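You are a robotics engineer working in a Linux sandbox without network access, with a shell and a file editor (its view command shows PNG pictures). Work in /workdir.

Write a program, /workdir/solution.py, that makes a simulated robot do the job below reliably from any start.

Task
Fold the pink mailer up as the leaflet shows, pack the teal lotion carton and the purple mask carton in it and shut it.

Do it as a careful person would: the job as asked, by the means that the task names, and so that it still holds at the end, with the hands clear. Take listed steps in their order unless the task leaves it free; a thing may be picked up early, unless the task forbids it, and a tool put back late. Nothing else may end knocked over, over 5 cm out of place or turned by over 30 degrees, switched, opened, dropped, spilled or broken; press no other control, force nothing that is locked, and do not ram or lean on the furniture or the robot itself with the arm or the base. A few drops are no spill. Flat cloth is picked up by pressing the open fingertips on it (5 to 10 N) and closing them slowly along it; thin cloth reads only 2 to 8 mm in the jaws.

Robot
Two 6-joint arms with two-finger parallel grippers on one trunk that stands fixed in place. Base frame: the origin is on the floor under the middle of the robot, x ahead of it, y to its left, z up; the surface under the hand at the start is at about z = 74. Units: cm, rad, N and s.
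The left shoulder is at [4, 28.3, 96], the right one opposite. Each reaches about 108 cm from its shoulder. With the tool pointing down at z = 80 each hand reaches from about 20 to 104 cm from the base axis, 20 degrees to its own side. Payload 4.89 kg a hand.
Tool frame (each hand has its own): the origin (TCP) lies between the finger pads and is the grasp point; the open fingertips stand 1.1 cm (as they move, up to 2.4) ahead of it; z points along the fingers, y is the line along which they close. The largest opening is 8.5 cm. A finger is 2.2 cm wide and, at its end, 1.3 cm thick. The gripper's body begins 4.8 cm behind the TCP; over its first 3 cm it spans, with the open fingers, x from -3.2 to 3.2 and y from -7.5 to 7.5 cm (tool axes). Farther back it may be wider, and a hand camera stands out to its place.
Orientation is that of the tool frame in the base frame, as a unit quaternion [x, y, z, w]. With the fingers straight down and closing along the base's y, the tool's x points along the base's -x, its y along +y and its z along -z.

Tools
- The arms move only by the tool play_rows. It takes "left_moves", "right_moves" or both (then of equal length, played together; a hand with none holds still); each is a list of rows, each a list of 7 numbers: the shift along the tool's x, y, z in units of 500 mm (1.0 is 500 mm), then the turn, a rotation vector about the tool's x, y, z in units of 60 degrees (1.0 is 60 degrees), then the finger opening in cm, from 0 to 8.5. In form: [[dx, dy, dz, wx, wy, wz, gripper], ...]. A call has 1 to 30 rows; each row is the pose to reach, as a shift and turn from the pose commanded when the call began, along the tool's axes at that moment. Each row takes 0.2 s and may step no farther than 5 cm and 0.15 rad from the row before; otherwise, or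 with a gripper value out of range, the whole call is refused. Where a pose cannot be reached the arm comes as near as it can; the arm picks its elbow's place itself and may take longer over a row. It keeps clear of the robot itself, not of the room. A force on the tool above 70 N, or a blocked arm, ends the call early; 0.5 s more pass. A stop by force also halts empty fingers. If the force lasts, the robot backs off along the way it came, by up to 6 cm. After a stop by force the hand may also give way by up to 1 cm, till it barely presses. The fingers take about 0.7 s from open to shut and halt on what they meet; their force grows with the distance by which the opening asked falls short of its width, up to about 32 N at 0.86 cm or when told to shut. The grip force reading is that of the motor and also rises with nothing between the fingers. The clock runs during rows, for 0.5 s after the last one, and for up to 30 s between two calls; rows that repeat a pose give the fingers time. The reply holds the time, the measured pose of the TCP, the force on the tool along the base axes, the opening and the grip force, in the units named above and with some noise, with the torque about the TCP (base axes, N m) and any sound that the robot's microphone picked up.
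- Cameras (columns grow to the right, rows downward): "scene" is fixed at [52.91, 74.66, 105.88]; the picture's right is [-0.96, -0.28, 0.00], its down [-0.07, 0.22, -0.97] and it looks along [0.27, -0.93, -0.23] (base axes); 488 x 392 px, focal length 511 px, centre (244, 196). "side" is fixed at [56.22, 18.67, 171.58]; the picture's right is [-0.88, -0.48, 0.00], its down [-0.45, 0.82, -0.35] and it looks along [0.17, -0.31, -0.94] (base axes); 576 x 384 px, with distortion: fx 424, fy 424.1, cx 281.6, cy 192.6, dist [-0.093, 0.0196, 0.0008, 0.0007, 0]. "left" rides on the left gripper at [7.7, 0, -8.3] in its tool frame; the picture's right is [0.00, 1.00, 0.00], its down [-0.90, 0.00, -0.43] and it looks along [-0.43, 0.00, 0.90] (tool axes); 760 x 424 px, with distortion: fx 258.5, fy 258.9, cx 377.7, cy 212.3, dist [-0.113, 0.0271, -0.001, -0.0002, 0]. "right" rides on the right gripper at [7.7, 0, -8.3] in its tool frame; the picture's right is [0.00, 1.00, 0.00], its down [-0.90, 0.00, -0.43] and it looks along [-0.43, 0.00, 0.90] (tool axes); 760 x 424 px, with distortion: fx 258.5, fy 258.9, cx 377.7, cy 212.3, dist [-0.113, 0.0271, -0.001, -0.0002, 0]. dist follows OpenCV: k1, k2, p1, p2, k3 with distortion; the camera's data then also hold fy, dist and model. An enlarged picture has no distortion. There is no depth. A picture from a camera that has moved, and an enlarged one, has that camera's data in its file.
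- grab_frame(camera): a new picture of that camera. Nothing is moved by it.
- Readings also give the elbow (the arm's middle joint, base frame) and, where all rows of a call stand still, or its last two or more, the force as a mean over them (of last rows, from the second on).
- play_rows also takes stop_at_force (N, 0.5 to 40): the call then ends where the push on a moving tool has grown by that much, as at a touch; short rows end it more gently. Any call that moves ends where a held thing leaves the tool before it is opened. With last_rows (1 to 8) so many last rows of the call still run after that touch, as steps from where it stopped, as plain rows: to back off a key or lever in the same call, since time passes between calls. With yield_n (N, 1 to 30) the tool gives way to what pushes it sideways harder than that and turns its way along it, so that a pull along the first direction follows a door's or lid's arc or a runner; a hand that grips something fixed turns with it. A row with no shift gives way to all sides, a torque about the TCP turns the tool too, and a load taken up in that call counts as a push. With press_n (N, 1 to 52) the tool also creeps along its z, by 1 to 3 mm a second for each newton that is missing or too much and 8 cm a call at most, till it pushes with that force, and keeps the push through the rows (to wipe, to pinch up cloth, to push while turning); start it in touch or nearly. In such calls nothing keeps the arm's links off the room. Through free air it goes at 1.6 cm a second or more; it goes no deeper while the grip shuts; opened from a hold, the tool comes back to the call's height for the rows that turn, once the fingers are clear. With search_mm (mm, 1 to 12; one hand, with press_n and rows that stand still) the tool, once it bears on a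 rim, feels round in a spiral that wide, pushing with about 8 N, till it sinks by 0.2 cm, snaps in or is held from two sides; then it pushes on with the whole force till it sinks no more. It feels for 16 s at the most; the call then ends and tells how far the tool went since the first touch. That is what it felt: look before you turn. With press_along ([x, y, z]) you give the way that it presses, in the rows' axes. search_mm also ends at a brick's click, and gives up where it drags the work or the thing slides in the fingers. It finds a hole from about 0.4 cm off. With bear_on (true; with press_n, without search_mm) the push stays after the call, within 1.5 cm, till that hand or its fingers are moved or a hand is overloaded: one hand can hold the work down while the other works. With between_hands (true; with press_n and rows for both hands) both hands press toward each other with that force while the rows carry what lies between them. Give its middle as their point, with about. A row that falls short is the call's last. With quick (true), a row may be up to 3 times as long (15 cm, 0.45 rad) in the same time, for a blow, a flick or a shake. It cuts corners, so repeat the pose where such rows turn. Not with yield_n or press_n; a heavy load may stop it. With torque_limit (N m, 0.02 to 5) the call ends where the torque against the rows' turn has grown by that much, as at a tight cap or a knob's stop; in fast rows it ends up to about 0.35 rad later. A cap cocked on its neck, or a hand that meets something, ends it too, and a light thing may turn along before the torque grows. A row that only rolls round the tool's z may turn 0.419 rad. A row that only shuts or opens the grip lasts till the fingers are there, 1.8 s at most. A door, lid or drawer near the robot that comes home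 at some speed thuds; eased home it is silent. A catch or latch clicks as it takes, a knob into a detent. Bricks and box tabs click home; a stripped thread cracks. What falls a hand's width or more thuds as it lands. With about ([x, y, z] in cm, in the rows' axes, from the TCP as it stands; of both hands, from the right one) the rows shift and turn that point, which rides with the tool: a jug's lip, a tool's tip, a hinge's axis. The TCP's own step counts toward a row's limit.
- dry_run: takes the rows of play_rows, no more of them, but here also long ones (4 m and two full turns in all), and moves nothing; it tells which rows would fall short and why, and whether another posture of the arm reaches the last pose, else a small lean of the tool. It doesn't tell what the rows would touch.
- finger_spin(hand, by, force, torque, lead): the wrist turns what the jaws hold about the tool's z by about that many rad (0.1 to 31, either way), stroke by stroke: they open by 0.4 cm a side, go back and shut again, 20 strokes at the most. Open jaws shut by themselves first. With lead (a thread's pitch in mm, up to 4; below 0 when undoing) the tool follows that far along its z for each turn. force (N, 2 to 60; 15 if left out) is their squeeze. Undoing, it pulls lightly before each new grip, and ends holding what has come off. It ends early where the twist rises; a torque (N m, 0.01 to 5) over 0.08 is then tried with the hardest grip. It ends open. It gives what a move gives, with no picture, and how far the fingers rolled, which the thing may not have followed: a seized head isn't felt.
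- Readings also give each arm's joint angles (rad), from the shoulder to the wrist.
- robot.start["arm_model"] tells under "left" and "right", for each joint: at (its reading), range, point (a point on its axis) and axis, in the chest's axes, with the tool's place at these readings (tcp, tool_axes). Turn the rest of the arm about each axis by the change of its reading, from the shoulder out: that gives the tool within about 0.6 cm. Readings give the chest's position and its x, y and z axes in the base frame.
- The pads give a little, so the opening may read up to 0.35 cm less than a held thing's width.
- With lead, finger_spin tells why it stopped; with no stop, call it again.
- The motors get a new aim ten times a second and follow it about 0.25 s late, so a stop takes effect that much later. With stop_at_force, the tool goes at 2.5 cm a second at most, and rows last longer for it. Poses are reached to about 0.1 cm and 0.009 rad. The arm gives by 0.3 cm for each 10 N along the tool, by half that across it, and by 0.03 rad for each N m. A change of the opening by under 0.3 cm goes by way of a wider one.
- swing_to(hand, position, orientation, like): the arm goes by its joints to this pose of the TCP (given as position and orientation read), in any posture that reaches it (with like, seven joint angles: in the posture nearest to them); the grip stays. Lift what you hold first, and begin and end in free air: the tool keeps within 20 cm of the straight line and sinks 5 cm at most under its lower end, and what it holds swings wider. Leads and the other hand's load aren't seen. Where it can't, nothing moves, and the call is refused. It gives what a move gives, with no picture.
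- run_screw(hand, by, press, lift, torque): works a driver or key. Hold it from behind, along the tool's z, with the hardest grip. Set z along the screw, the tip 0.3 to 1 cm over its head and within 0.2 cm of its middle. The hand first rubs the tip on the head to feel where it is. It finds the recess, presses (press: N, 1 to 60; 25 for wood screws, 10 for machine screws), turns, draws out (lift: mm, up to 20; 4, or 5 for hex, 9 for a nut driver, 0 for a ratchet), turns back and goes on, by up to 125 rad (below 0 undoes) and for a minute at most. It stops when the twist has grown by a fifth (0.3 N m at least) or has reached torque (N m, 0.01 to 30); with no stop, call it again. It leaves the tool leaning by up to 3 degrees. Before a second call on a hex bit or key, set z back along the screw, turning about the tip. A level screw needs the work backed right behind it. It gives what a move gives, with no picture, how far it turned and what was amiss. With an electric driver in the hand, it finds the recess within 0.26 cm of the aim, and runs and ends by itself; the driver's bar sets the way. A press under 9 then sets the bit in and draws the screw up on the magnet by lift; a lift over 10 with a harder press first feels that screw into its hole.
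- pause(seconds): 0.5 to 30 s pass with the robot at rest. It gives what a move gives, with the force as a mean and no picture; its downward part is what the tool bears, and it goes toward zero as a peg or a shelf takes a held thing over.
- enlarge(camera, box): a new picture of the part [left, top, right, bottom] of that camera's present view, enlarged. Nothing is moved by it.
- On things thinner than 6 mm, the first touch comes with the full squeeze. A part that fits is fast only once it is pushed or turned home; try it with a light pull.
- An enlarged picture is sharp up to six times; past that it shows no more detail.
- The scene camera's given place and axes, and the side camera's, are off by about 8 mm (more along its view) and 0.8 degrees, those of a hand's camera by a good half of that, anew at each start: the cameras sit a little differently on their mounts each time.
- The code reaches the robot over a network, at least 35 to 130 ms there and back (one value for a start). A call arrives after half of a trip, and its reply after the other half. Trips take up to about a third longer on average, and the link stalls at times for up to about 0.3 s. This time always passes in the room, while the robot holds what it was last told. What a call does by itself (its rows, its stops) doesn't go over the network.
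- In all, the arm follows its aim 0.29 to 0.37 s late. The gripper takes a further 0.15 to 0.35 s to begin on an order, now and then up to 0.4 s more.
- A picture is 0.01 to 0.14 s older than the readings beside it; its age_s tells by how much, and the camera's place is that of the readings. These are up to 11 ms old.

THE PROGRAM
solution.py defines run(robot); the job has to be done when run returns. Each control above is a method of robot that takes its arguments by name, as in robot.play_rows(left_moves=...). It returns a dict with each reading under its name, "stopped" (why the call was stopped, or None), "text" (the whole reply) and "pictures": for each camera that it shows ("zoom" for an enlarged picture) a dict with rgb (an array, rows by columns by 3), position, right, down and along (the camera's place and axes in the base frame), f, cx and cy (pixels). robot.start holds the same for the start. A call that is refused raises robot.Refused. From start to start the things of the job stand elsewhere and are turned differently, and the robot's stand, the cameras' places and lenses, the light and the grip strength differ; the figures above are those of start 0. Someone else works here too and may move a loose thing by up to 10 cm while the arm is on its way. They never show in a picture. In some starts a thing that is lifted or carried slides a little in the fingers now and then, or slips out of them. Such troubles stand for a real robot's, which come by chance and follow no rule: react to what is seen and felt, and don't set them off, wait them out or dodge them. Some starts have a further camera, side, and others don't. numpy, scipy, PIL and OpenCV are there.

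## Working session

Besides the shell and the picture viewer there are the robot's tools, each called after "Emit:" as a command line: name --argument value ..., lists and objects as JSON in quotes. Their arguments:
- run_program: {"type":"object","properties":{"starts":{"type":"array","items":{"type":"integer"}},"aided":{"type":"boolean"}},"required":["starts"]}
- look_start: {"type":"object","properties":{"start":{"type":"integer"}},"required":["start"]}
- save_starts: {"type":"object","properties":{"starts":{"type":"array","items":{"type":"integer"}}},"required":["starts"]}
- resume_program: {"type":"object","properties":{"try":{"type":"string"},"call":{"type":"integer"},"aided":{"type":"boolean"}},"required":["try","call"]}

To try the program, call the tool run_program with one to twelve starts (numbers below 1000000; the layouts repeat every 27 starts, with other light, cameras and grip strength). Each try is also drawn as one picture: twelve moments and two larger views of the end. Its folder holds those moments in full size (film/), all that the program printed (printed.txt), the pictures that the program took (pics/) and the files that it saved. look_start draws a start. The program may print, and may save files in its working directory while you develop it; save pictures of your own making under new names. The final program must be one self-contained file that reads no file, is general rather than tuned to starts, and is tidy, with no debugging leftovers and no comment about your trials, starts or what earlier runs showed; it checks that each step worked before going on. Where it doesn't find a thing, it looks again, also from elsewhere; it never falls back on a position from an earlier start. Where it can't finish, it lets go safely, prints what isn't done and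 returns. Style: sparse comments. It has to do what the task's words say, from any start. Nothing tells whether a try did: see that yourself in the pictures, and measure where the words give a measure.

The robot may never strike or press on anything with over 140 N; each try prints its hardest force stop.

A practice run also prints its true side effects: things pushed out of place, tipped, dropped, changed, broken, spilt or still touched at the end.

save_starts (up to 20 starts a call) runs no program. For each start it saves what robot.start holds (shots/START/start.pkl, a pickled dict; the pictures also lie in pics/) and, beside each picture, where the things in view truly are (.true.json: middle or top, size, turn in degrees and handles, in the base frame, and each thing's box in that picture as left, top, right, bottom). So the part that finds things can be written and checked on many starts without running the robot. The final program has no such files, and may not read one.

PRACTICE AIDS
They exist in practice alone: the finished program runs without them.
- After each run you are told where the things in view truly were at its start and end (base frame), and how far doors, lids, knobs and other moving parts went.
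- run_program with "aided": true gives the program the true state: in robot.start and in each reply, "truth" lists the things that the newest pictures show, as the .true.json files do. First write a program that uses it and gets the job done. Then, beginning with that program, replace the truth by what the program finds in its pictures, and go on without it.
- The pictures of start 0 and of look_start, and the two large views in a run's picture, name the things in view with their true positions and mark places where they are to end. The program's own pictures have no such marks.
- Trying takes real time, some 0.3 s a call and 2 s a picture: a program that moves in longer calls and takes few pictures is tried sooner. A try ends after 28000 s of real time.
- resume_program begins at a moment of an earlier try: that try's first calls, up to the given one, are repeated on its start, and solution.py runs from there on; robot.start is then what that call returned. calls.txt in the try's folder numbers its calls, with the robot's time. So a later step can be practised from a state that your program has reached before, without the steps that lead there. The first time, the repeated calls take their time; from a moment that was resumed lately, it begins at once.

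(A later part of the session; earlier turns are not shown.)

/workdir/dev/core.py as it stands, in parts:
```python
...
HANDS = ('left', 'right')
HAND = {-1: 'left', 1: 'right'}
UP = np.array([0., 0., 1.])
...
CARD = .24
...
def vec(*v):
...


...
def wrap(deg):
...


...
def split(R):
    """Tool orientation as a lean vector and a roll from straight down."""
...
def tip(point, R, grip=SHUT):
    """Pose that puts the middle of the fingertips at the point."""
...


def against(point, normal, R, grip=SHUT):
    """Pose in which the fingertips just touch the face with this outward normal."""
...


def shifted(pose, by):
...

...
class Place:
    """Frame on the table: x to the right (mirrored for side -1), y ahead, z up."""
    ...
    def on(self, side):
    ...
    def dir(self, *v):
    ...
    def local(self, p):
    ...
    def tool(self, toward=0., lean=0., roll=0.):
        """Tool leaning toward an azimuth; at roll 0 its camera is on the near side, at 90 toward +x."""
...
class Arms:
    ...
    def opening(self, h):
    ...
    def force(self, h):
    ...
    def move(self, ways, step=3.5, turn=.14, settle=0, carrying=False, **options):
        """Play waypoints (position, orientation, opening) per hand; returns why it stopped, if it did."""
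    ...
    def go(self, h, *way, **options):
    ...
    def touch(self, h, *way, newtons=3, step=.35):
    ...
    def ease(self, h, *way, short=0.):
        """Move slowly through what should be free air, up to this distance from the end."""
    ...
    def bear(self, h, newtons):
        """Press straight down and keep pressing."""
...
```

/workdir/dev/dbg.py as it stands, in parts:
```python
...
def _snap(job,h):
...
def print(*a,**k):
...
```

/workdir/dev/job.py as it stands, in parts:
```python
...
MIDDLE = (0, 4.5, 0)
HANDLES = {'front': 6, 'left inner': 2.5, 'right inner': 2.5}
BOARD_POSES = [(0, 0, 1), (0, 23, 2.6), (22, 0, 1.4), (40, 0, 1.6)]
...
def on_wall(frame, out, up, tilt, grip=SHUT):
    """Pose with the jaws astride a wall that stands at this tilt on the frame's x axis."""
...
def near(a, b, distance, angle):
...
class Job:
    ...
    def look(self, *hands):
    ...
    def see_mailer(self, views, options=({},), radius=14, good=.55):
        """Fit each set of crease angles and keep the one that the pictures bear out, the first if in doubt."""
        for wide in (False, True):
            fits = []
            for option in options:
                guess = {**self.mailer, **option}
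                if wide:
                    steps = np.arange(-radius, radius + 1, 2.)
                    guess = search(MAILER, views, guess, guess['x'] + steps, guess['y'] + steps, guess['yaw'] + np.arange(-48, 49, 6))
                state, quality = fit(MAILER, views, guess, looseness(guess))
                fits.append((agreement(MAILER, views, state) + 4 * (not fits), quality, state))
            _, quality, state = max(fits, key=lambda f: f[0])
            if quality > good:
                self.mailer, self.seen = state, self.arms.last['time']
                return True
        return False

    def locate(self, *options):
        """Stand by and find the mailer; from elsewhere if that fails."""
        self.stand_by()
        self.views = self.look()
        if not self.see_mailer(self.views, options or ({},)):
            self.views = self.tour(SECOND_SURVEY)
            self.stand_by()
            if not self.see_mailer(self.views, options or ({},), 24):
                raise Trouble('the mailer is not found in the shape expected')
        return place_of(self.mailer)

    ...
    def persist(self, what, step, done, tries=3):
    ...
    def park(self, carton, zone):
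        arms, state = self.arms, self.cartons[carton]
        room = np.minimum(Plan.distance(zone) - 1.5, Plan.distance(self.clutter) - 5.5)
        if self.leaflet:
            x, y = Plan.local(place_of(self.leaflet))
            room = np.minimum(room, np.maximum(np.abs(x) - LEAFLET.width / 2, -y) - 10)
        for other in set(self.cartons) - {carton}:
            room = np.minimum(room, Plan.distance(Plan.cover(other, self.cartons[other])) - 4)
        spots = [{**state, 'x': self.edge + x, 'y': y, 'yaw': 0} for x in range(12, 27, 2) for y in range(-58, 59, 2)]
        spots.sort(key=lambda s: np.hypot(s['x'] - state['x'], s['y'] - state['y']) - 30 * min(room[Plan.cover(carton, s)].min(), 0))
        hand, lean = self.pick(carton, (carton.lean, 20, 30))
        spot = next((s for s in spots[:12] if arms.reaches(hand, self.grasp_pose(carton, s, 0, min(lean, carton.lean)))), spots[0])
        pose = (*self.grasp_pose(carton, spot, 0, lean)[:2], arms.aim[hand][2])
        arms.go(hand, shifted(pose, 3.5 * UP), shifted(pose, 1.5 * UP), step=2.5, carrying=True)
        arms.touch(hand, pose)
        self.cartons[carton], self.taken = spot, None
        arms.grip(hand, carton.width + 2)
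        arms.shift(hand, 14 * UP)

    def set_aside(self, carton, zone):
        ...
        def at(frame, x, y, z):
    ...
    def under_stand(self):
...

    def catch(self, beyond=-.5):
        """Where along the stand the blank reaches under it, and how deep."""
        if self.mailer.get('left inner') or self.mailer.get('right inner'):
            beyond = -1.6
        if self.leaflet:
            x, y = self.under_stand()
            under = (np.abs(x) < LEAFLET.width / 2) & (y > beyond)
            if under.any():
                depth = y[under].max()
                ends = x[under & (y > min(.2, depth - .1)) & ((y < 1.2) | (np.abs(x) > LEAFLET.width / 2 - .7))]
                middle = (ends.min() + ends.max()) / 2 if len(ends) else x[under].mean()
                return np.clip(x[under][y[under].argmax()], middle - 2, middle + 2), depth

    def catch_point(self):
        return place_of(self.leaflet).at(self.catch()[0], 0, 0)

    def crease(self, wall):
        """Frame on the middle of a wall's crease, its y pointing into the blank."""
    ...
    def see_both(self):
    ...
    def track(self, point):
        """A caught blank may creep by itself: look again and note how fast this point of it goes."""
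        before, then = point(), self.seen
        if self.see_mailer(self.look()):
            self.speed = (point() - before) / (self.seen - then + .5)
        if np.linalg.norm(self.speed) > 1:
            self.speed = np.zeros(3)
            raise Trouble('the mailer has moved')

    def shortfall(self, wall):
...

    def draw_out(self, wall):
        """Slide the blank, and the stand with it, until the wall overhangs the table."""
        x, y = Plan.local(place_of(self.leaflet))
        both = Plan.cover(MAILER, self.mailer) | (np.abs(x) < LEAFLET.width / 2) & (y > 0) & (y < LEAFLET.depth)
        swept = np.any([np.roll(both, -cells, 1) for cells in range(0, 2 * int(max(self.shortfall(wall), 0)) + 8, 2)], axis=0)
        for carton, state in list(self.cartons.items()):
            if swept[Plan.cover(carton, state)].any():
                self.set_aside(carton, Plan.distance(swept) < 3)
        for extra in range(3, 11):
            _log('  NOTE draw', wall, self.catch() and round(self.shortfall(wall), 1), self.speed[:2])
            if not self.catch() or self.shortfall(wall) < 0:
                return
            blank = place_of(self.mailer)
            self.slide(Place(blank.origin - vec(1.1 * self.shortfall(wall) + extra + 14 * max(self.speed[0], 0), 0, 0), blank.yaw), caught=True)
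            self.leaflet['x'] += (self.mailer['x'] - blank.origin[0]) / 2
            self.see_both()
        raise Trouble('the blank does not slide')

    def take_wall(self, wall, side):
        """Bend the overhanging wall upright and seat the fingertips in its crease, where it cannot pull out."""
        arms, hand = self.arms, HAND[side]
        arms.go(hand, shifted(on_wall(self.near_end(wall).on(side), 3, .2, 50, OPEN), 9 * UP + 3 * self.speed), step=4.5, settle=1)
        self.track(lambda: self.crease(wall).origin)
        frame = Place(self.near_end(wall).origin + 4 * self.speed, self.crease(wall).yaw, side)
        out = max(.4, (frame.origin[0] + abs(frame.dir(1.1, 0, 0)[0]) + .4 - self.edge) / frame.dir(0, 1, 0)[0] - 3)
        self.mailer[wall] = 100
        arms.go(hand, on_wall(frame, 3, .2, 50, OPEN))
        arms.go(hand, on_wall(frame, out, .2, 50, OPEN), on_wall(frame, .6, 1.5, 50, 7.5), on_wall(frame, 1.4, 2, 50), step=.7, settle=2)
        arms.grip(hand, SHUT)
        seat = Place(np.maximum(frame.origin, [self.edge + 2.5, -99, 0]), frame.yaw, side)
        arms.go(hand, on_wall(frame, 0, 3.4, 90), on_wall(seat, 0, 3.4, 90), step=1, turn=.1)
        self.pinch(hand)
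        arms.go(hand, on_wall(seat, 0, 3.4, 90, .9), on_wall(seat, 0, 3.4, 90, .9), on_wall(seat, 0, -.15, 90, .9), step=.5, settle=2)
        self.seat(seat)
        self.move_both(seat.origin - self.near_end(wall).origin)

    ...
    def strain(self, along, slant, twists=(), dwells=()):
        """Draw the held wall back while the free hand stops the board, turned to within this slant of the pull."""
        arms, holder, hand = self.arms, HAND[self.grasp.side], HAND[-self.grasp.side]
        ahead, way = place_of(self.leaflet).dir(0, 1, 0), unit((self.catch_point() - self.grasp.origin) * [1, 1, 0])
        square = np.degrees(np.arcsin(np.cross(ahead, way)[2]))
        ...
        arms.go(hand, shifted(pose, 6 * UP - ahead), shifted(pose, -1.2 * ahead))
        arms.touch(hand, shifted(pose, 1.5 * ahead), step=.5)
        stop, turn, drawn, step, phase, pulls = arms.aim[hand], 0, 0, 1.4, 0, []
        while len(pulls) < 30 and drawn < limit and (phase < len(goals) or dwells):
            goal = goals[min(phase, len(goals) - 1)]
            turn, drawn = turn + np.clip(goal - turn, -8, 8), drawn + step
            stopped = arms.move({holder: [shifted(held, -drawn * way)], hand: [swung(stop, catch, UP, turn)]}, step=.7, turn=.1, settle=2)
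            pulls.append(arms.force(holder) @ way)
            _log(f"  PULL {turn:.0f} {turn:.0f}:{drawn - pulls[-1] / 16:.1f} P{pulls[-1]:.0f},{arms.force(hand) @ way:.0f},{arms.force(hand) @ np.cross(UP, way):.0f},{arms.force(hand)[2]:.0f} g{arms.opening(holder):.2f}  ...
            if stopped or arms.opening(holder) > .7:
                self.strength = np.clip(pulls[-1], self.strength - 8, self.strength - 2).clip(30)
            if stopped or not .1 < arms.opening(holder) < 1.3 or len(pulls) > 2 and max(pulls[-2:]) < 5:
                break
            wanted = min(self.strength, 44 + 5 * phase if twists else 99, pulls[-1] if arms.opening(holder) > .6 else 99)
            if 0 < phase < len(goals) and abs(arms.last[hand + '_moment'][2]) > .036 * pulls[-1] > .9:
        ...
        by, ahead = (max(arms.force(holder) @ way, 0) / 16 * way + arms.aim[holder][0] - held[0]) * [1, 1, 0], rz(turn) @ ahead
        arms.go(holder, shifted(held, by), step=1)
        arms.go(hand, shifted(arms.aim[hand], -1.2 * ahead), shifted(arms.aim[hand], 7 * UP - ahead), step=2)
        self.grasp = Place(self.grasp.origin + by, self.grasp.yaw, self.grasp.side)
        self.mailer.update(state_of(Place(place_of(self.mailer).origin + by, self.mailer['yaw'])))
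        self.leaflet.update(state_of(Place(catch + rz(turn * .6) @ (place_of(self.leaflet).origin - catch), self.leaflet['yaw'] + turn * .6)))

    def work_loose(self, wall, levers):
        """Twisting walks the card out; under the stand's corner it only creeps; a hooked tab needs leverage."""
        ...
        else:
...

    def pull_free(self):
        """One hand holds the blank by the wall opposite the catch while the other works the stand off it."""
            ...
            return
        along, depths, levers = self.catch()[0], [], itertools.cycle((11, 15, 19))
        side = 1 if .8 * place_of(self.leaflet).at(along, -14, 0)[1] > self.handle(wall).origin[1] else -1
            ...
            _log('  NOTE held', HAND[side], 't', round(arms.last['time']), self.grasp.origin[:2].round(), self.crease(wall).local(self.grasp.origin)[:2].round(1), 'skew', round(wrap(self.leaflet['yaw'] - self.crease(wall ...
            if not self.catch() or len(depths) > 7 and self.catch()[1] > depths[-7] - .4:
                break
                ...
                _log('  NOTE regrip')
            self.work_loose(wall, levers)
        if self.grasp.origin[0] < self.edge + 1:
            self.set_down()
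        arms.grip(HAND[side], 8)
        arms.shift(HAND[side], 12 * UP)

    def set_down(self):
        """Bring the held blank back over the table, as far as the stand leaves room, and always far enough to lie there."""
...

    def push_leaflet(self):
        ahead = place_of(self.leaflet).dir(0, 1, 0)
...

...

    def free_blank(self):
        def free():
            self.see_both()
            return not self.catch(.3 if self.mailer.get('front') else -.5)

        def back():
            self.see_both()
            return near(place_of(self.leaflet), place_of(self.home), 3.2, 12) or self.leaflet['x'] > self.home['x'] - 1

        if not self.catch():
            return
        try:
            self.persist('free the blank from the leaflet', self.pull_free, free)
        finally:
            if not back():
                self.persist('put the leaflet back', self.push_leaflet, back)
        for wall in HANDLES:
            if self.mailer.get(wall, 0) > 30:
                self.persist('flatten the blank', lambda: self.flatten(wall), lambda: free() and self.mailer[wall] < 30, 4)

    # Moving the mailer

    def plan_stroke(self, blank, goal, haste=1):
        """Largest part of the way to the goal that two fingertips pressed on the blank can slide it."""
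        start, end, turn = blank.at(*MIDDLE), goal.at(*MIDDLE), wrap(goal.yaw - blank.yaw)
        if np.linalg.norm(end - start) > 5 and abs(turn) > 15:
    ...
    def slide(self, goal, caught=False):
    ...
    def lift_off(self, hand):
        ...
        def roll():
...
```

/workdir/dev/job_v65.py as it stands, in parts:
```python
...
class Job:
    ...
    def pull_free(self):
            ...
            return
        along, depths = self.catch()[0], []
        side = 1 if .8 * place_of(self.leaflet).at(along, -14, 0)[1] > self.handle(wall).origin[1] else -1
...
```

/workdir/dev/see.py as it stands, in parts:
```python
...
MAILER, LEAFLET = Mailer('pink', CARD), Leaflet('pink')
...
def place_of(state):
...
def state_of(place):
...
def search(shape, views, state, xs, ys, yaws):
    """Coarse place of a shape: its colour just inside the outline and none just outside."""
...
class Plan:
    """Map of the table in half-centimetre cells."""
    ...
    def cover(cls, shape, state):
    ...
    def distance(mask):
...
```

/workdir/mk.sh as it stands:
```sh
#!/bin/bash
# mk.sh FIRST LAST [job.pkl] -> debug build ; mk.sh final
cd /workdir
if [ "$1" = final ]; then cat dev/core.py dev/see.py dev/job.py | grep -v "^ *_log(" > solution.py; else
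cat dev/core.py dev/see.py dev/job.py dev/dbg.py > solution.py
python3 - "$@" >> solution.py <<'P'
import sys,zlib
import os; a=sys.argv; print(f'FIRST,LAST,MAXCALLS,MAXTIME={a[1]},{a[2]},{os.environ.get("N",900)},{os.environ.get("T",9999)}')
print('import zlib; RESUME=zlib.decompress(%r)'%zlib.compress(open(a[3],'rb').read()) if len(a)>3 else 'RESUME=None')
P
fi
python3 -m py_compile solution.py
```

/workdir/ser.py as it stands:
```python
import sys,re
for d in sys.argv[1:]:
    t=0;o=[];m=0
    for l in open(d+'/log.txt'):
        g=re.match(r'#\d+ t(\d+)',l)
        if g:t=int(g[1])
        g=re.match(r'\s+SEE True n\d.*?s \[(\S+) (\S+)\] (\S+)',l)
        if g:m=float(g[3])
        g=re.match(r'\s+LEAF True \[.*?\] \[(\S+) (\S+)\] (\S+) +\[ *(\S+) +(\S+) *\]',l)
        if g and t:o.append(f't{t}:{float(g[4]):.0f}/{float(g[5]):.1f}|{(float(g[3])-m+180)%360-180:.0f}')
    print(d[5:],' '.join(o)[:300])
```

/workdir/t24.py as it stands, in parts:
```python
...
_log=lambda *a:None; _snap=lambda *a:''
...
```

```bash
cd /workdir && cp dev/job.py dev/job_v66.py && python3 - <<'E'
import re
p='dev/job.py'; s=open(p).read()
def rep(a,b,n=1):
    global s
    assert s.count(a)>=1,a
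    assert n==0 or s.count(a)==n,(s.count(a),a)
    s=s.replace(a,b)
rep("HANDLES = {'front': 6,","COCKED = 2.9\nHANDLES = {'front': 5.5,")
rep("""                    steps = np.arange(-radius, radius + 1, 2.)
                    guess = search(MAILER, views, guess, guess['x'] + steps, guess['y'] + steps, guess['yaw'] + np.arange(-48, 49, 6))
""","""                    steps, turn = np.arange(-radius, radius + 1, 2.), 48 if radius < 30 or guess.get('back') else 180
                    guess = search(MAILER, views, guess, guess['x'] + steps, guess['y'] + steps, guess['yaw'] + np.arange(-turn, turn + 1, 6))
""")
rep("if not self.see_mailer(self.views, options or ({},), 24):","if not any(self.see_mailer(self.views, options or ({},), radius) for radius in (24, 44)):")
rep("""        if self.mailer.get('left inner') or self.mailer.get('right inner'):
            beyond = -1.6
        if self.leaflet:
            x, y = self.under_stand()
            under = (np.abs(x) < LEAFLET.width / 2) & (y > beyond)
""","""        if self.leaflet:
            x, y = self.under_stand()
            under = (np.abs(x) < LEAFLET.width / 2) & (y > (-1.6 if self.hooked() else beyond))
""")
rep("""    def catch(self, beyond=-.5):""","""    def tab(self):
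        """Place on the stand of the side wall's tab that is nearest to it."""
        tabs = [place_of(self.leaflet).local(place_of(self.mailer).at(21.55 * side, 0, 0))[:2] for side in HAND]
        return max(tabs, key=lambda p: p[1])

    def hooked(self):
        along, depth = self.tab()
        return any(self.mailer.get(h + ' inner') for h in HANDS) and abs(along) < LEAFLET.width / 2 + 1.2 and depth > -1.4

    def catch(self, beyond=-.5):""")
rep("if self.see_mailer(self.look()):\n            self.speed","if self.see_mailer(self.look(), good=.4):\n            self.speed")
rep("""    def draw_out(self, wall):
        \"\"\"Slide the blank, and the stand with it, until the wall overhangs the table.\"\"\"
        x, y = Plan.local(place_of(self.leaflet))
        both = Plan.cover(MAILER, self.mailer) | (np.abs(x) < LEAFLET.width / 2) & (y > 0) & (y < LEAFLET.depth)
        swept = np.any([np.roll(both, -cells, 1) for cells in range(0, 2 * int(max(self.shortfall(wall), 0)) + 8, 2)], axis=0)
        for carton, state in list(self.cartons.items()):
            if swept[Plan.cover(carton, state)].any():
                self.set_aside(carton, Plan.distance(swept) < 3)
""","""    def make_room(self, by):
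        \"\"\"Set aside the cartons that blank and stand would meet on this way.\"\"\"
        x, y = Plan.local(place_of(self.leaflet))
        both = Plan.cover(MAILER, self.mailer) | (np.abs(x) < LEAFLET.width / 2) & (y > 0) & (y < LEAFLET.depth)
        swept = np.any([np.roll(both, (2 * t * by[1::-1]).astype(int), (0, 1)) for t in np.linspace(0, 1, 16)], axis=0)
        for carton, state in list(self.cartons.items()):
            if swept[Plan.cover(carton, state)].any():
                self.set_aside(carton, Plan.distance(swept) < 3)

    def draw_out(self, wall):
        \"\"\"Slide the blank, and the stand with it, until the wall overhangs the table.\"\"\"
        self.make_room(vec(-max(self.shortfall(wall), 0) - 3, 0, 0))
""")
rep("out = max(.4, (frame.origin[0] + abs(frame.dir(1.1, 0, 0)[0]) + .4 - self.edge) / frame.dir(0, 1, 0)[0] - 3)",
    "out = max(-.4, (frame.origin[0] + abs(frame.dir(1.1, 0, 0)[0]) + .4 - self.edge) / frame.dir(0, 1, 0)[0] - 3.4)")
rep("on_wall(frame, .6, 1.5, 50, 7.5), on_wall(frame, 1.4, 2, 50), step=.7","on_wall(frame, out + .2, 1.5, 50, 7.5), on_wall(frame, 1.2, 1.9, 50), step=.7")
# cocked pinch
rep("""        arms.touch(hand, shifted(pose, 1.5 * ahead), step=.5)
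        stop,""","""        arms.touch(hand, shifted(pose, 1.5 * ahead), step=.5)
        flat, play = held, 0
        if self.mailer.get('front'):
            held, play = tip(self.grasp.at(0, 0, -.1), self.grasp.tool(0, 0, 38), COCKED), COCKED + .5
            arms.go(holder, on_wall(self.grasp, 0, .1, 90, 1.5), on_wall(self.grasp, 0, .1, 90, 2), held, turn=.1, settle=1)
        stop,""")
rep("""            if stopped or arms.opening(holder) > .7:
""","""            pried = arms.opening(holder) - play
            if stopped or pried > .7:
""")
rep("if stopped or not .1 < arms.opening(holder) < 1.3 or","if stopped or pried > 1.3 or arms.opening(holder) < .1 or")
rep("pulls[-1] if arms.opening(holder) > .6 else 99)","pulls[-1] if pried > .6 else 99)")
rep("""        arms.go(holder, shifted(held, by), step=1)
""","""        arms.go(holder, shifted(held, by), step=1)
        if play:
            arms.go(holder, shifted(on_wall(self.grasp, 0, .1, 90, 1.5), by), shifted(flat, by), turn=.1, settle=2)
""")
a=s.index("    def work_loose"); b=s.index("    def pull_free")
s=s[:a]+'''    def work_loose(self, wall, stalled):
        """Twisting walks the card out, with more leverage where it stalls; under the stand's corner it only creeps."""
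        along, (x, y) = self.catch()[0], self.under_stand()
        if ((np.abs(np.abs(x) - LEAFLET.width / 2 + .9) < .4) & (y > .3)).any():
            _log('  NOTE creep')
            self.strain(np.clip(along, -14.5, 14.5), 27, dwells=(15,) * 8)
        elif stalled:
            _log('  NOTE lever')
            self.strain(np.clip(along - 12 * np.sign(wrap(self.leaflet['yaw'] - self.crease(wall).yaw)), -15.5, 15.5), 90, dwells=(3, 3))
        else:
            self.strain(np.clip(along, -15.5, 15.5), 11, twists=(14, -14, 14, -14, 0))

'''+s[b:]
rep("along, depths, levers = self.catch()[0], [], itertools.cycle((11, 15, 19))","along, depths = self.catch()[0], []")
rep("if not self.catch() or len(depths) > 7 and self.catch()[1] > depths[-7] - .4:","if self.loose() or len(depths) > 7 and self.catch()[1] > depths[-7] - .4:")
rep("self.work_loose(wall, levers)","self.work_loose(wall, len(depths) > 1 and abs(depths[-1] - depths[-2]) < .3)")
rep("""    def catch_point(self):""","""    def loose(self, beyond=-.5):
        \"\"\"The card is out of the stand's joint, though a tab may still be hooked behind the board.\"\"\"
        return not self.catch(beyond) or self.hooked() and self.catch()[1] < .4

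    def catch_point(self):""")
rep("""        if self.grasp.origin[0] < self.edge + 1:
            self.set_down()
""","""        if self.grasp.origin[0] < self.edge + 1:
            self.set_down()
""")
rep("""    def push_leaflet(self):""",'''    def line_up(self, goal):
        """Slide the blank until the stand that hangs on it is at the goal."""
        self.make_room(goal.origin - place_of(self.leaflet).origin)
        for _ in range(4):
            board, blank = place_of(self.leaflet), place_of(self.mailer)
            if near(board, goal, 3, 7) or not self.hooked():
                return
            self.slide(Place(goal.at(*board.local(blank.origin)), blank.yaw + wrap(goal.yaw - board.yaw)))
            self.leaflet.update(state_of(Place(place_of(self.mailer).at(*blank.local(board.origin)), board.yaw + self.mailer['yaw'] - blank.yaw)))
            self.see_both()

    def unhook(self):
        """A fingertip pins the blank while the other hand pushes the stand sideways, off the tab."""
        arms, home, (x, _) = self.arms, place_of(self.home), self.under_stand()
        tab, centre = self.tab()[0], home.local(self.spot.origin)[0]
        side = min(HAND, key=lambda s: np.abs(x - tab + 22 * s - centre).max() - .5 * s * tab)
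        travel = 23 - side * tab
        travel /= np.ceil(travel / 14)
        self.line_up(Place([max(self.edge + 28, 84), home.at(side * travel, 0, 0)[1], self.top], home.yaw))
        if not self.hooked():
            return
        frame, pusher, holder, tab = place_of(self.leaflet).on(side), HAND[side], HAND[-side], side * self.tab()[0]
        pin = against(frame.at(min(tab - 3, 17.5), -3.5 if tab + travel > 17 else -2.6, CARD), UP, frame.tool(-155, 30))
        end, way = against(frame.at(LEAFLET.width / 2, 1, 2.2), frame.dir(1, 0, 0), frame.tool(-15, 45)), frame.dir(-1, 0, 0)
        arms.go(pusher, shifted(end, frame.dir(4, -6, 11)), shifted(end, frame.dir(2.5, 0, 8)))
        arms.ease(pusher, shifted(end, -2.5 * way))
        arms.go(holder, shifted(pin, frame.dir(0, -3, 11)), shifted(pin, UP), settle=1)
        arms.bear(holder, 40)
        _log('  NOTE unhook side', side, 'tab', round(tab, 1), 'travel', round(travel, 1), 't', round(arms.last['time']))
        gone = 0
        for _ in range(20):
            push = -arms.force(pusher) @ way
            if gone > travel + .5:
                break
            gone += np.clip((46 - push) / 20, 0, 2)
            arms.move({pusher: [shifted(end, gone * way)]}, step=.5, settle=2)
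            _log(f"  PULL 0 0:{gone:.1f} P{-arms.force(pusher) @ way:.0f},{arms.force(holder) @ way:.0f},{arms.force(pusher) @ frame.dir(0, 1, 0):.0f},{arms.force(pusher)[2]:.0f} A{arms.force(holder)[2]:.0f} {arms.force(holder) @ frame.dir(0, 1, 0):.0f}")
        _log(_snap(self, holder))
        arms.go(pusher, shifted(arms.aim[pusher], -3 * way), shifted(arms.aim[pusher], frame.dir(8, -4, 12)), step=2)
        self.lift_off(holder)
        self.leaflet.update(state_of(Place(frame.origin + gone * way, frame.yaw)))

    def push_leaflet(self):''')
a=s.index("    def free_blank"); b=s.index("    # Moving the mailer")
s=s[:a]+'''    def free_blank(self):
        def seen(test):
            return lambda: self.see_both() or test()

        def back():
            return near(place_of(self.leaflet), place_of(self.home), 3.2, 12) or self.leaflet['x'] > self.home['x'] - 1

        def flatten():
            for wall in HANDLES:
                if self.mailer.get(wall, 0) > 30:
                    self.persist('flatten the blank', lambda: self.flatten(wall), seen(lambda: self.mailer[wall] < 30), 4)

        if not self.catch():
            return
        try:
            self.persist('free the blank from the leaflet', self.pull_free, seen(lambda: self.loose(.3)))
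            if self.hooked():
                flatten()
                self.persist('unhook the blank from the leaflet', self.unhook, seen(lambda: not self.hooked()), 5)
        finally:
            if not seen(back)():
                self.persist('put the leaflet back', self.push_leaflet, seen(back))
        flatten()

'''+s[b:]
open(p,'w').write(s)
E
grep -n itertools dev/*.py | grep -v "_v" | head; cat t24.py | head -40; sed -n '/def bring_to_edge/,/def fold_back/p' dev/job.py | head -40
```

```text
dev/core.py:1:import itertools
dev/job.py:558:        along, depths, levers = self.catch()[0], [], itertools.cycle((11, 15, 19))
__name__='x'; exec(open('mock.py').read())
L=pickle.load(open('leaflets.pkl','rb'))
_log=lambda *a:None; _snap=lambda *a:''
class M(Mock):
    def play_rows(s,**k):
        r=super().play_rows(**k); r['time']=s.t; return r
for s in (4,13,18,22):
    T=things(s); m=T['pink mailer']; r=M(s); j=Job(r); j.edge=layout(s)[0]
    j.mailer=dict(x=m['centre'][0],y=m['centre'][1],z=74,yaw=m['yaw']); j.leaflet=dict(L[s],z=74); j.home=dict(j.leaflet)
    j.spot=Place([j.edge+7.6,0,74],-90); j.reversed=Place([72.5,0,74],90); j.clutter=Plan.x<0
    j.cartons={c:dict(x=T[c.name]['centre'][0],y=T[c.name]['centre'][1],z=74,yaw=T[c.name]['yaw']) for c in (TEAL,PURPLE)}
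    Job.see_mailer=lambda j,v,o=({},),radius=0,good=0: j.mailer.update(o[-1] if j.mailer.get('_f') else o[0]) or True
    Job.see_carton=lambda *a: True; Job.look=lambda j,*h:[None]; Job.see_leaflet=lambda *a:True
    fl=Job.flatten
    j.flatten=lambda w:(fl(j,w),j.mailer.update(_f=1))
    try: j.pull_free()
    except (SystemExit,Trouble) as e: print(repr(e),r.t)
    def bring_to_edge(self):
        def in_place():
            blank = self.locate()
            off = blank.origin - self.reversed.origin
            self.see_leaflet(self.views)
            for carton in self.cartons:
                self.see_carton(carton, self.views, 12)
            return abs(wrap(blank.yaw - self.reversed.yaw)) < 6 and abs(off[0]) < 1.5 and abs(off[1]) < 2.5

        def stroke():
            if self.catch(.6):
                self.free_blank()
            self.clear_way()
            self.slide(self.reversed)

        self.free_blank()
        if not in_place():
            self.persist('slide the blank to the edge', stroke, in_place, 8)

    def carry(self):
        """Carry the mailer by its upright tuck flap to where its front wall overhangs the table."""
        arms, box, goal = self.arms, place_of(self.mailer), self.spot
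        side = -1 if box.origin[1] > 0 else 1
        hand, turn = HAND[side], wrap(goal.yaw - box.yaw)
        if abs(turn) > 150 and turn * side > 0:
            turn -= 360 * side
        rolls = [wrap(box.yaw + k) for k in (0, 180)]
        R = rz(min(rolls, key=lambda r: max(abs(r), abs(r + turn)) - .3 * side * r)) @ DOWN
        flap = MAILER.point(self.mailer, 'flap', 0, 26.5)
        arms.go(hand, shifted(arms.aim[hand], 6 * UP), tip(flap + 6 * UP, R, OPEN), tip(flap + 1 * UP, R, OPEN))
        arms.ease(hand, tip(flap - 3.2 * UP, R, OPEN))
        self.pinch(hand)
        held = box.local(arms.aim[hand][0]) * [1, 0, 1] + [0, 5.45, 0]
        way = [(Place(goal.origin, box.yaw + turn * t).at(*held) + 1.2 * UP, rz(turn * t) @ R, SHUT) for t in np.linspace(0, 1, 2 + int(abs(turn) / 16))]
        arms.go(hand, shifted(arms.aim[hand], 1.2 * UP), *way, shifted(way[-1], -1.2 * UP), step=1.6, turn=.1, settle=1, carrying=True)
        self.mailer.update(state_of(goal))
        arms.grip(hand, OPEN)
        arms.shift(hand, 7 * UP)

    def put_in_place(self, depth=3.5, angle=9):  File "<stdin>", line 25
    """Place on the stand of the side wall's tab that is nearest to it."""
                                          ^
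SyntaxError: unterminated string literal (detected at line 25)
```

```bash
cd /workdir && cat > patch.py <<'E'
import sys
# patch.py file <<< blocks "@@@\nold\n===\nnew" ; "old" may be "FROM ... TO" with a line "..." (TO is kept)
p=sys.argv[1]; s=open(p).read()
for blk in sys.stdin.read().split('@@@\n')[1:]:
    a,b=blk.split('\n===\n') if '\n===\n' in blk else (blk[:-5],'')
    b=b[:-1] if b.endswith('\n') else b
    if '\n...\n' in a:
        x,y=a.split('\n...\n'); assert s.count(x)==1,(s.count(x),x); i=s.index(x); j=s.index(y,i+len(x)); s=s[:i]+b+s[j:]
    else:
        assert s.count(a)==1,(s.count(a),a); s=s.replace(a,b)
open(p,'w').write(s)
E
python3 patch.py dev/job.py <<'E'
@@@
HANDLES = {'front': 6,
===
COCKED = 2.9
HANDLES = {'front': 5.5,
@@@
                    steps = np.arange(-radius, radius + 1, 2.)
                    guess = search(MAILER, views, guess, guess['x'] + steps, guess['y'] + steps, guess['yaw'] + np.arange(-48, 49, 6))
===
                    steps, turn = np.arange(-radius, radius + 1, 2.), 48 if radius < 30 or guess.get('back') else 180
                    guess = search(MAILER, views, guess, guess['x'] + steps, guess['y'] + steps, guess['yaw'] + np.arange(-turn, turn + 1, 6))
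@@@
if not self.see_mailer(self.views, options or ({},), 24):
===
if not any(self.see_mailer(self.views, options or ({},), radius) for radius in (24, 44)):
@@@
        if self.mailer.get('left inner') or self.mailer.get('right inner'):
            beyond = -1.6
        if self.leaflet:
            x, y = self.under_stand()
            under = (np.abs(x) < LEAFLET.width / 2) & (y > beyond)
===
        if self.leaflet:
            x, y = self.under_stand()
            under = (np.abs(x) < LEAFLET.width / 2) & (y > (-1.6 if self.hooked() else beyond))
@@@
    def catch(self, beyond=-.5):
===
    def tab(self):
        """Place on the stand of the side wall's tab that is nearest to it."""
        tabs = [place_of(self.leaflet).local(place_of(self.mailer).at(21.55 * side, 0, 0))[:2] for side in HAND]
        return max(tabs, key=lambda p: p[1])

    def hooked(self):
        along, depth = self.tab()
        return any(self.mailer.get(h + ' inner') for h in HANDS) and abs(along) < LEAFLET.width / 2 + 1.2 and depth > -1.4

    def catch(self, beyond=-.5):
@@@
if self.see_mailer(self.look()):
            self.speed
===
if self.see_mailer(self.look(), good=.4):
            self.speed
@@@
    def draw_out(self, wall):
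...
        for extra in range(3, 11):
===
    def make_room(self, by):
        """Set aside the cartons that blank and stand would meet on this way."""
        x, y = Plan.local(place_of(self.leaflet))
        both = Plan.cover(MAILER, self.mailer) | (np.abs(x) < LEAFLET.width / 2) & (y > 0) & (y < LEAFLET.depth)
        swept = np.any([np.roll(both, (2 * t * by[1::-1]).astype(int), (0, 1)) for t in np.linspace(0, 1, 16)], axis=0)
        for carton, state in list(self.cartons.items()):
            if swept[Plan.cover(carton, state)].any():
                self.set_aside(carton, Plan.distance(swept) < 3)

    def draw_out(self, wall):
        """Slide the blank, and the stand with it, until the wall overhangs the table."""
        self.make_room(vec(-max(self.shortfall(wall), 0) - 3, 0, 0))

@@@
out = max(.4, (frame.origin[0] + abs(frame.dir(1.1, 0, 0)[0]) + .4 - self.edge) / frame.dir(0, 1, 0)[0] - 3)
===
out = max(-.4, (frame.origin[0] + abs(frame.dir(1.1, 0, 0)[0]) + .4 - self.edge) / frame.dir(0, 1, 0)[0] - 3.4)
@@@
on_wall(frame, .6, 1.5, 50, 7.5), on_wall(frame, 1.4, 2, 50), step=.7
===
on_wall(frame, out + .2, 1.5, 50, 7.5), on_wall(frame, 1.2, 1.9, 50), step=.7
@@@
        arms.touch(hand, shifted(pose, 1.5 * ahead), step=.5)
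        stop,
===
        arms.touch(hand, shifted(pose, 1.5 * ahead), step=.5)
        flat, play = held, 0
        if self.mailer.get('front'):
            held, play = tip(self.grasp.at(0, 0, -.1), self.grasp.tool(0, 0, 38), COCKED), COCKED + .5
            arms.go(holder, on_wall(self.grasp, 0, .1, 90, 1.5), on_wall(self.grasp, 0, .1, 90, 2), held, turn=.1, settle=1)
        stop,
@@@
            if stopped or arms.opening(holder) > .7:
===
            pried = arms.opening(holder) - play
            if stopped or pried > .7:
@@@
if stopped or not .1 < arms.opening(holder) < 1.3 or
===
if stopped or pried > 1.3 or arms.opening(holder) < .1 or
@@@
pulls[-1] if arms.opening(holder) > .6 else 99)
===
pulls[-1] if pried > .6 else 99)
@@@
        arms.go(holder, shifted(held, by), step=1)
===
        arms.go(holder, shifted(held, by), step=1)
        if play:
            arms.go(holder, shifted(on_wall(self.grasp, 0, .1, 90, 1.5), by), shifted(flat, by), turn=.1, settle=2)
@@@
    def work_loose(self, wall, levers):
...
    def pull_free(self):
===
    def work_loose(self, wall, stalled):
        """Twisting walks the card out, with more leverage where it stalls; under the stand's corner it only creeps."""
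        along, (x, y) = self.catch()[0], self.under_stand()
        if ((np.abs(np.abs(x) - LEAFLET.width / 2 + .9) < .4) & (y > .3)).any():
            _log('  NOTE creep')
            self.strain(np.clip(along, -14.5, 14.5), 27, dwells=(15,) * 8)
        elif stalled:
            _log('  NOTE lever')
            self.strain(np.clip(along - 12 * np.sign(wrap(self.leaflet['yaw'] - self.crease(wall).yaw)), -15.5, 15.5), 90, dwells=(3, 3))
        else:
            self.strain(np.clip(along, -15.5, 15.5), 11, twists=(14, -14, 14, -14, 0))


@@@
along, depths, levers = self.catch()[0], [], itertools.cycle((11, 15, 19))
===
along, depths = self.catch()[0], []
@@@
if not self.catch() or len(depths) > 7
===
if self.loose() or len(depths) > 7
@@@
self.work_loose(wall, levers)
===
self.work_loose(wall, len(depths) > 1 and abs(depths[-1] - depths[-2]) < .3)
@@@
    def catch_point(self):
===
    def loose(self, beyond=-.5):
        """The card is out of the stand's joint, though a tab may still be hooked behind the board."""
        return not self.catch(beyond) or self.hooked() and self.catch()[1] < .4

    def catch_point(self):
@@@
    def push_leaflet(self):
===
    def line_up(self, goal):
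        """Slide the blank until the stand that hangs on it is at the goal."""
        self.make_room(goal.origin - place_of(self.leaflet).origin)
        for _ in range(4):
            board, blank = place_of(self.leaflet), place_of(self.mailer)
            if near(board, goal, 3, 7) or not self.hooked():
                return
            self.slide(Place(goal.at(*board.local(blank.origin)), blank.yaw + wrap(goal.yaw - board.yaw)))
            self.leaflet.update(state_of(Place(place_of(self.mailer).at(*blank.local(board.origin)), board.yaw + self.mailer['yaw'] - blank.yaw)))
            self.see_both()

    def unhook(self):
        """A fingertip pins the blank while the other hand pushes the stand sideways, off the tab."""
        arms, home, (x, _) = self.arms, place_of(self.home), self.under_stand()
        tab, centre = self.tab()[0], home.local(self.spot.origin)[0]
        side = min(HAND, key=lambda s: np.abs(x - tab + 22 * s - centre).max() - .5 * s * tab)
        travel = 23 - side * tab
        travel /= np.ceil(travel / 14)
        self.line_up(Place([max(self.edge + 28, 84), home.at(side * travel, 0, 0)[1], self.top], home.yaw))
        if not self.hooked():
            return
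        frame, pusher, holder, tab = place_of(self.leaflet).on(side), HAND[side], HAND[-side], side * self.tab()[0]
        pin = against(frame.at(min(tab - 3, 17.5), -3.5 if tab + travel > 17 else -2.6, CARD), UP, frame.tool(-155, 30))
        end, way = against(frame.at(LEAFLET.width / 2, 1, 2.2), frame.dir(1, 0, 0), frame.tool(-15, 45)), frame.dir(-1, 0, 0)
        arms.go(pusher, shifted(end, frame.dir(4, -6, 11)), shifted(end, frame.dir(2.5, 0, 8)))
        arms.ease(pusher, shifted(end, -2.5 * way))
        arms.go(holder, shifted(pin, frame.dir(0, -3, 11)), shifted(pin, UP), settle=1)
        arms.bear(holder, 40)
        _log('  NOTE unhook side', side, 'tab', round(tab, 1), 'travel', round(travel, 1), 't', round(arms.last['time']))
        gone = 0
        for _ in range(20):
            push = -arms.force(pusher) @ way
            if gone > travel + .5:
                break
            gone += np.clip((46 - push) / 20, 0, 2)
            arms.move({pusher: [shifted(end, gone * way)]}, step=.5, settle=2)
            _log(f"  PULL 0 0:{gone:.1f} P{-arms.force(pusher) @ way:.0f},{arms.force(holder) @ way:.0f},{arms.force(pusher) @ frame.dir(0, 1, 0):.0f},{arms.force(pusher)[2]:.0f} A{arms.force(holder)[2]:.0f} {arms.force(holder) @ frame.dir(0, 1, 0):.0f}")
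        _log(_snap(self, holder))
        arms.go(pusher, shifted(arms.aim[pusher], -3 * way), shifted(arms.aim[pusher], frame.dir(8, -4, 12)), step=2)
        self.lift_off(holder)
        self.leaflet.update(state_of(Place(frame.origin + gone * way, frame.yaw)))

    def push_leaflet(self):
@@@
    def free_blank(self):
...
    # Moving the mailer
===
    def free_blank(self):
        def seen(test):
            return lambda: self.see_both() or test()

        def back():
            return near(place_of(self.leaflet), place_of(self.home), 3.2, 12) or self.leaflet['x'] > self.home['x'] - 1

        def flatten():
            for wall in HANDLES:
                if self.mailer.get(wall, 0) > 30:
                    self.persist('flatten the blank', lambda: self.flatten(wall), seen(lambda: self.mailer[wall] < 30), 4)

        if not self.catch():
            return
        try:
            self.persist('free the blank from the leaflet', self.pull_free, seen(lambda: self.loose(.3)))
            if self.hooked():
                flatten()
                self.persist('unhook the blank from the leaflet', self.unhook, seen(lambda: not self.hooked()), 5)
        finally:
            if not seen(back)():
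                self.persist('put the leaflet back', self.push_leaflet, seen(back))
        flatten()


E
sed -i '/^import itertools$/d' dev/core.py; sed -n '/def work_loose/,/def pull_free/p' dev/job.py | tail -5; sed -n '/def make_room/,/for extra/p' dev/job.py | tail -5
cat >> t24.py <<'E'
    if s in (4,18):
        w=[h+' inner' for h in HANDS if j.mailer.get(h+' inner')][0]; b=place_of(j.leaflet); c=j.crease(w); bl=place_of(j.mailer)
        j.leaflet.update(state_of(Place(c.at(3 if s==4 else -17,37.4,0),c.yaw))); j.mailer[w]=12; j.mailer['_f']=1
        print('hook',j.tab(),j.hooked(),j.loose()); j.unhook(); print(j.tab(),j.leaflet,j.home)
E
N=900 T=480 ./mk.sh 0 1 && python3 t24.py 2>&1 | tail -20
```

```text
            self.strain(np.clip(along - 12 * np.sign(wrap(self.leaflet['yaw'] - self.crease(wall).yaw)), -15.5, 15.5), 90, dwells=(3, 3))
        else:
            self.strain(np.clip(along, -15.5, 15.5), 11, twists=(14, -14, 14, -14, 0))

    def pull_free(self):

    def draw_out(self, wall):
        """Slide the blank, and the stand with it, until the wall overhangs the table."""
        self.make_room(vec(-max(self.shortfall(wall), 0) - 3, 0, 0))
        for extra in range(3, 11):
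Traceback (most recent call last):
  File "/workdir/t24.py", line 19, in <module>
    w=[h+' inner' for h in HANDS if j.mailer.get(h+' inner')][0]; b=place_of(j.leaflet); c=j.crease(w); bl=place_of(j.mailer)
      ~~~~~~~~~~~~~~~~~~~~~~~~~~~~~~~~~~~~~~~~~~~~~~~~~~~~~~~^^^
IndexError: list index out of range
```

```bash
cd /workdir && sed -i "s/^    if s in (4,18):/    print(s,r.t,{k:round(v) for k,v in j.mailer.items() if v})\n    if s in (4,18):\n        j.mailer['left inner' if s==4 else 'right inner']=12; j.mailer['front']=0/" t24.py && python3 t24.py 2>&1 | tail -20; head -8 mock.py
```

```text
4 15.0 {'x': 66, 'y': -3, 'z': 74, 'yaw': -25}
hook [-3.   -0.25] True True
[-15.    -0.25] {'x': 84.3639363395598, 'y': -17.60538345654349, 'z': 74.0, 'yaw': np.float64(-88.2620654859225)} {'x': 92.76558909015955, 'y': -15.606303457444266, 'z': 74, 'yaw': -88.2620654859225}
13 20.799999999999997 {'x': 57, 'y': 0, 'z': 74, 'yaw': -127}
18 17.0 {'x': 66, 'y': -15, 'z': 74, 'yaw': -17}
hook [17.   -0.25] True True
[ 3.   -0.25] {'x': 84.64323104115338, 'y': -3.640510583038454, 'z': 74.0, 'yaw': np.float64(-87.36661410362368)} {'x': 99.41853950581395, 'y': -2.974547938059586, 'z': 74, 'yaw': -87.36661410362368}
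22 35.99999999999999 {'x': 57, 'y': 1, 'z': 74, 'yaw': -69}
"""Kinematic stand-in for the robot: catches Python errors and over-long rows, lists the parking plans."""
import sys,pickle,glob
exec(open('/workdir/vt.py').read()); exec(open('/workdir/dev/job.py').read())
class Mock:
    class Refused(Exception): pass
    def __init__(s,n):
        s.start=pickle.load(open(f'/workdir/shots/{n}/start.pkl','rb')); s.r={k:v for k,v in s.start.items() if k not in('pictures',)}; s.r['stopped']=None; s.t=0
        s.p={h:(vec(*s.r[h+'_position']),Rot.from_quat(s.r[h+'_orientation']).as_matrix()) for h in HANDS}
```

```bash
cd /workdir && N=900 T=520 ./mk.sh 0 1
```

```text
(no output)
```

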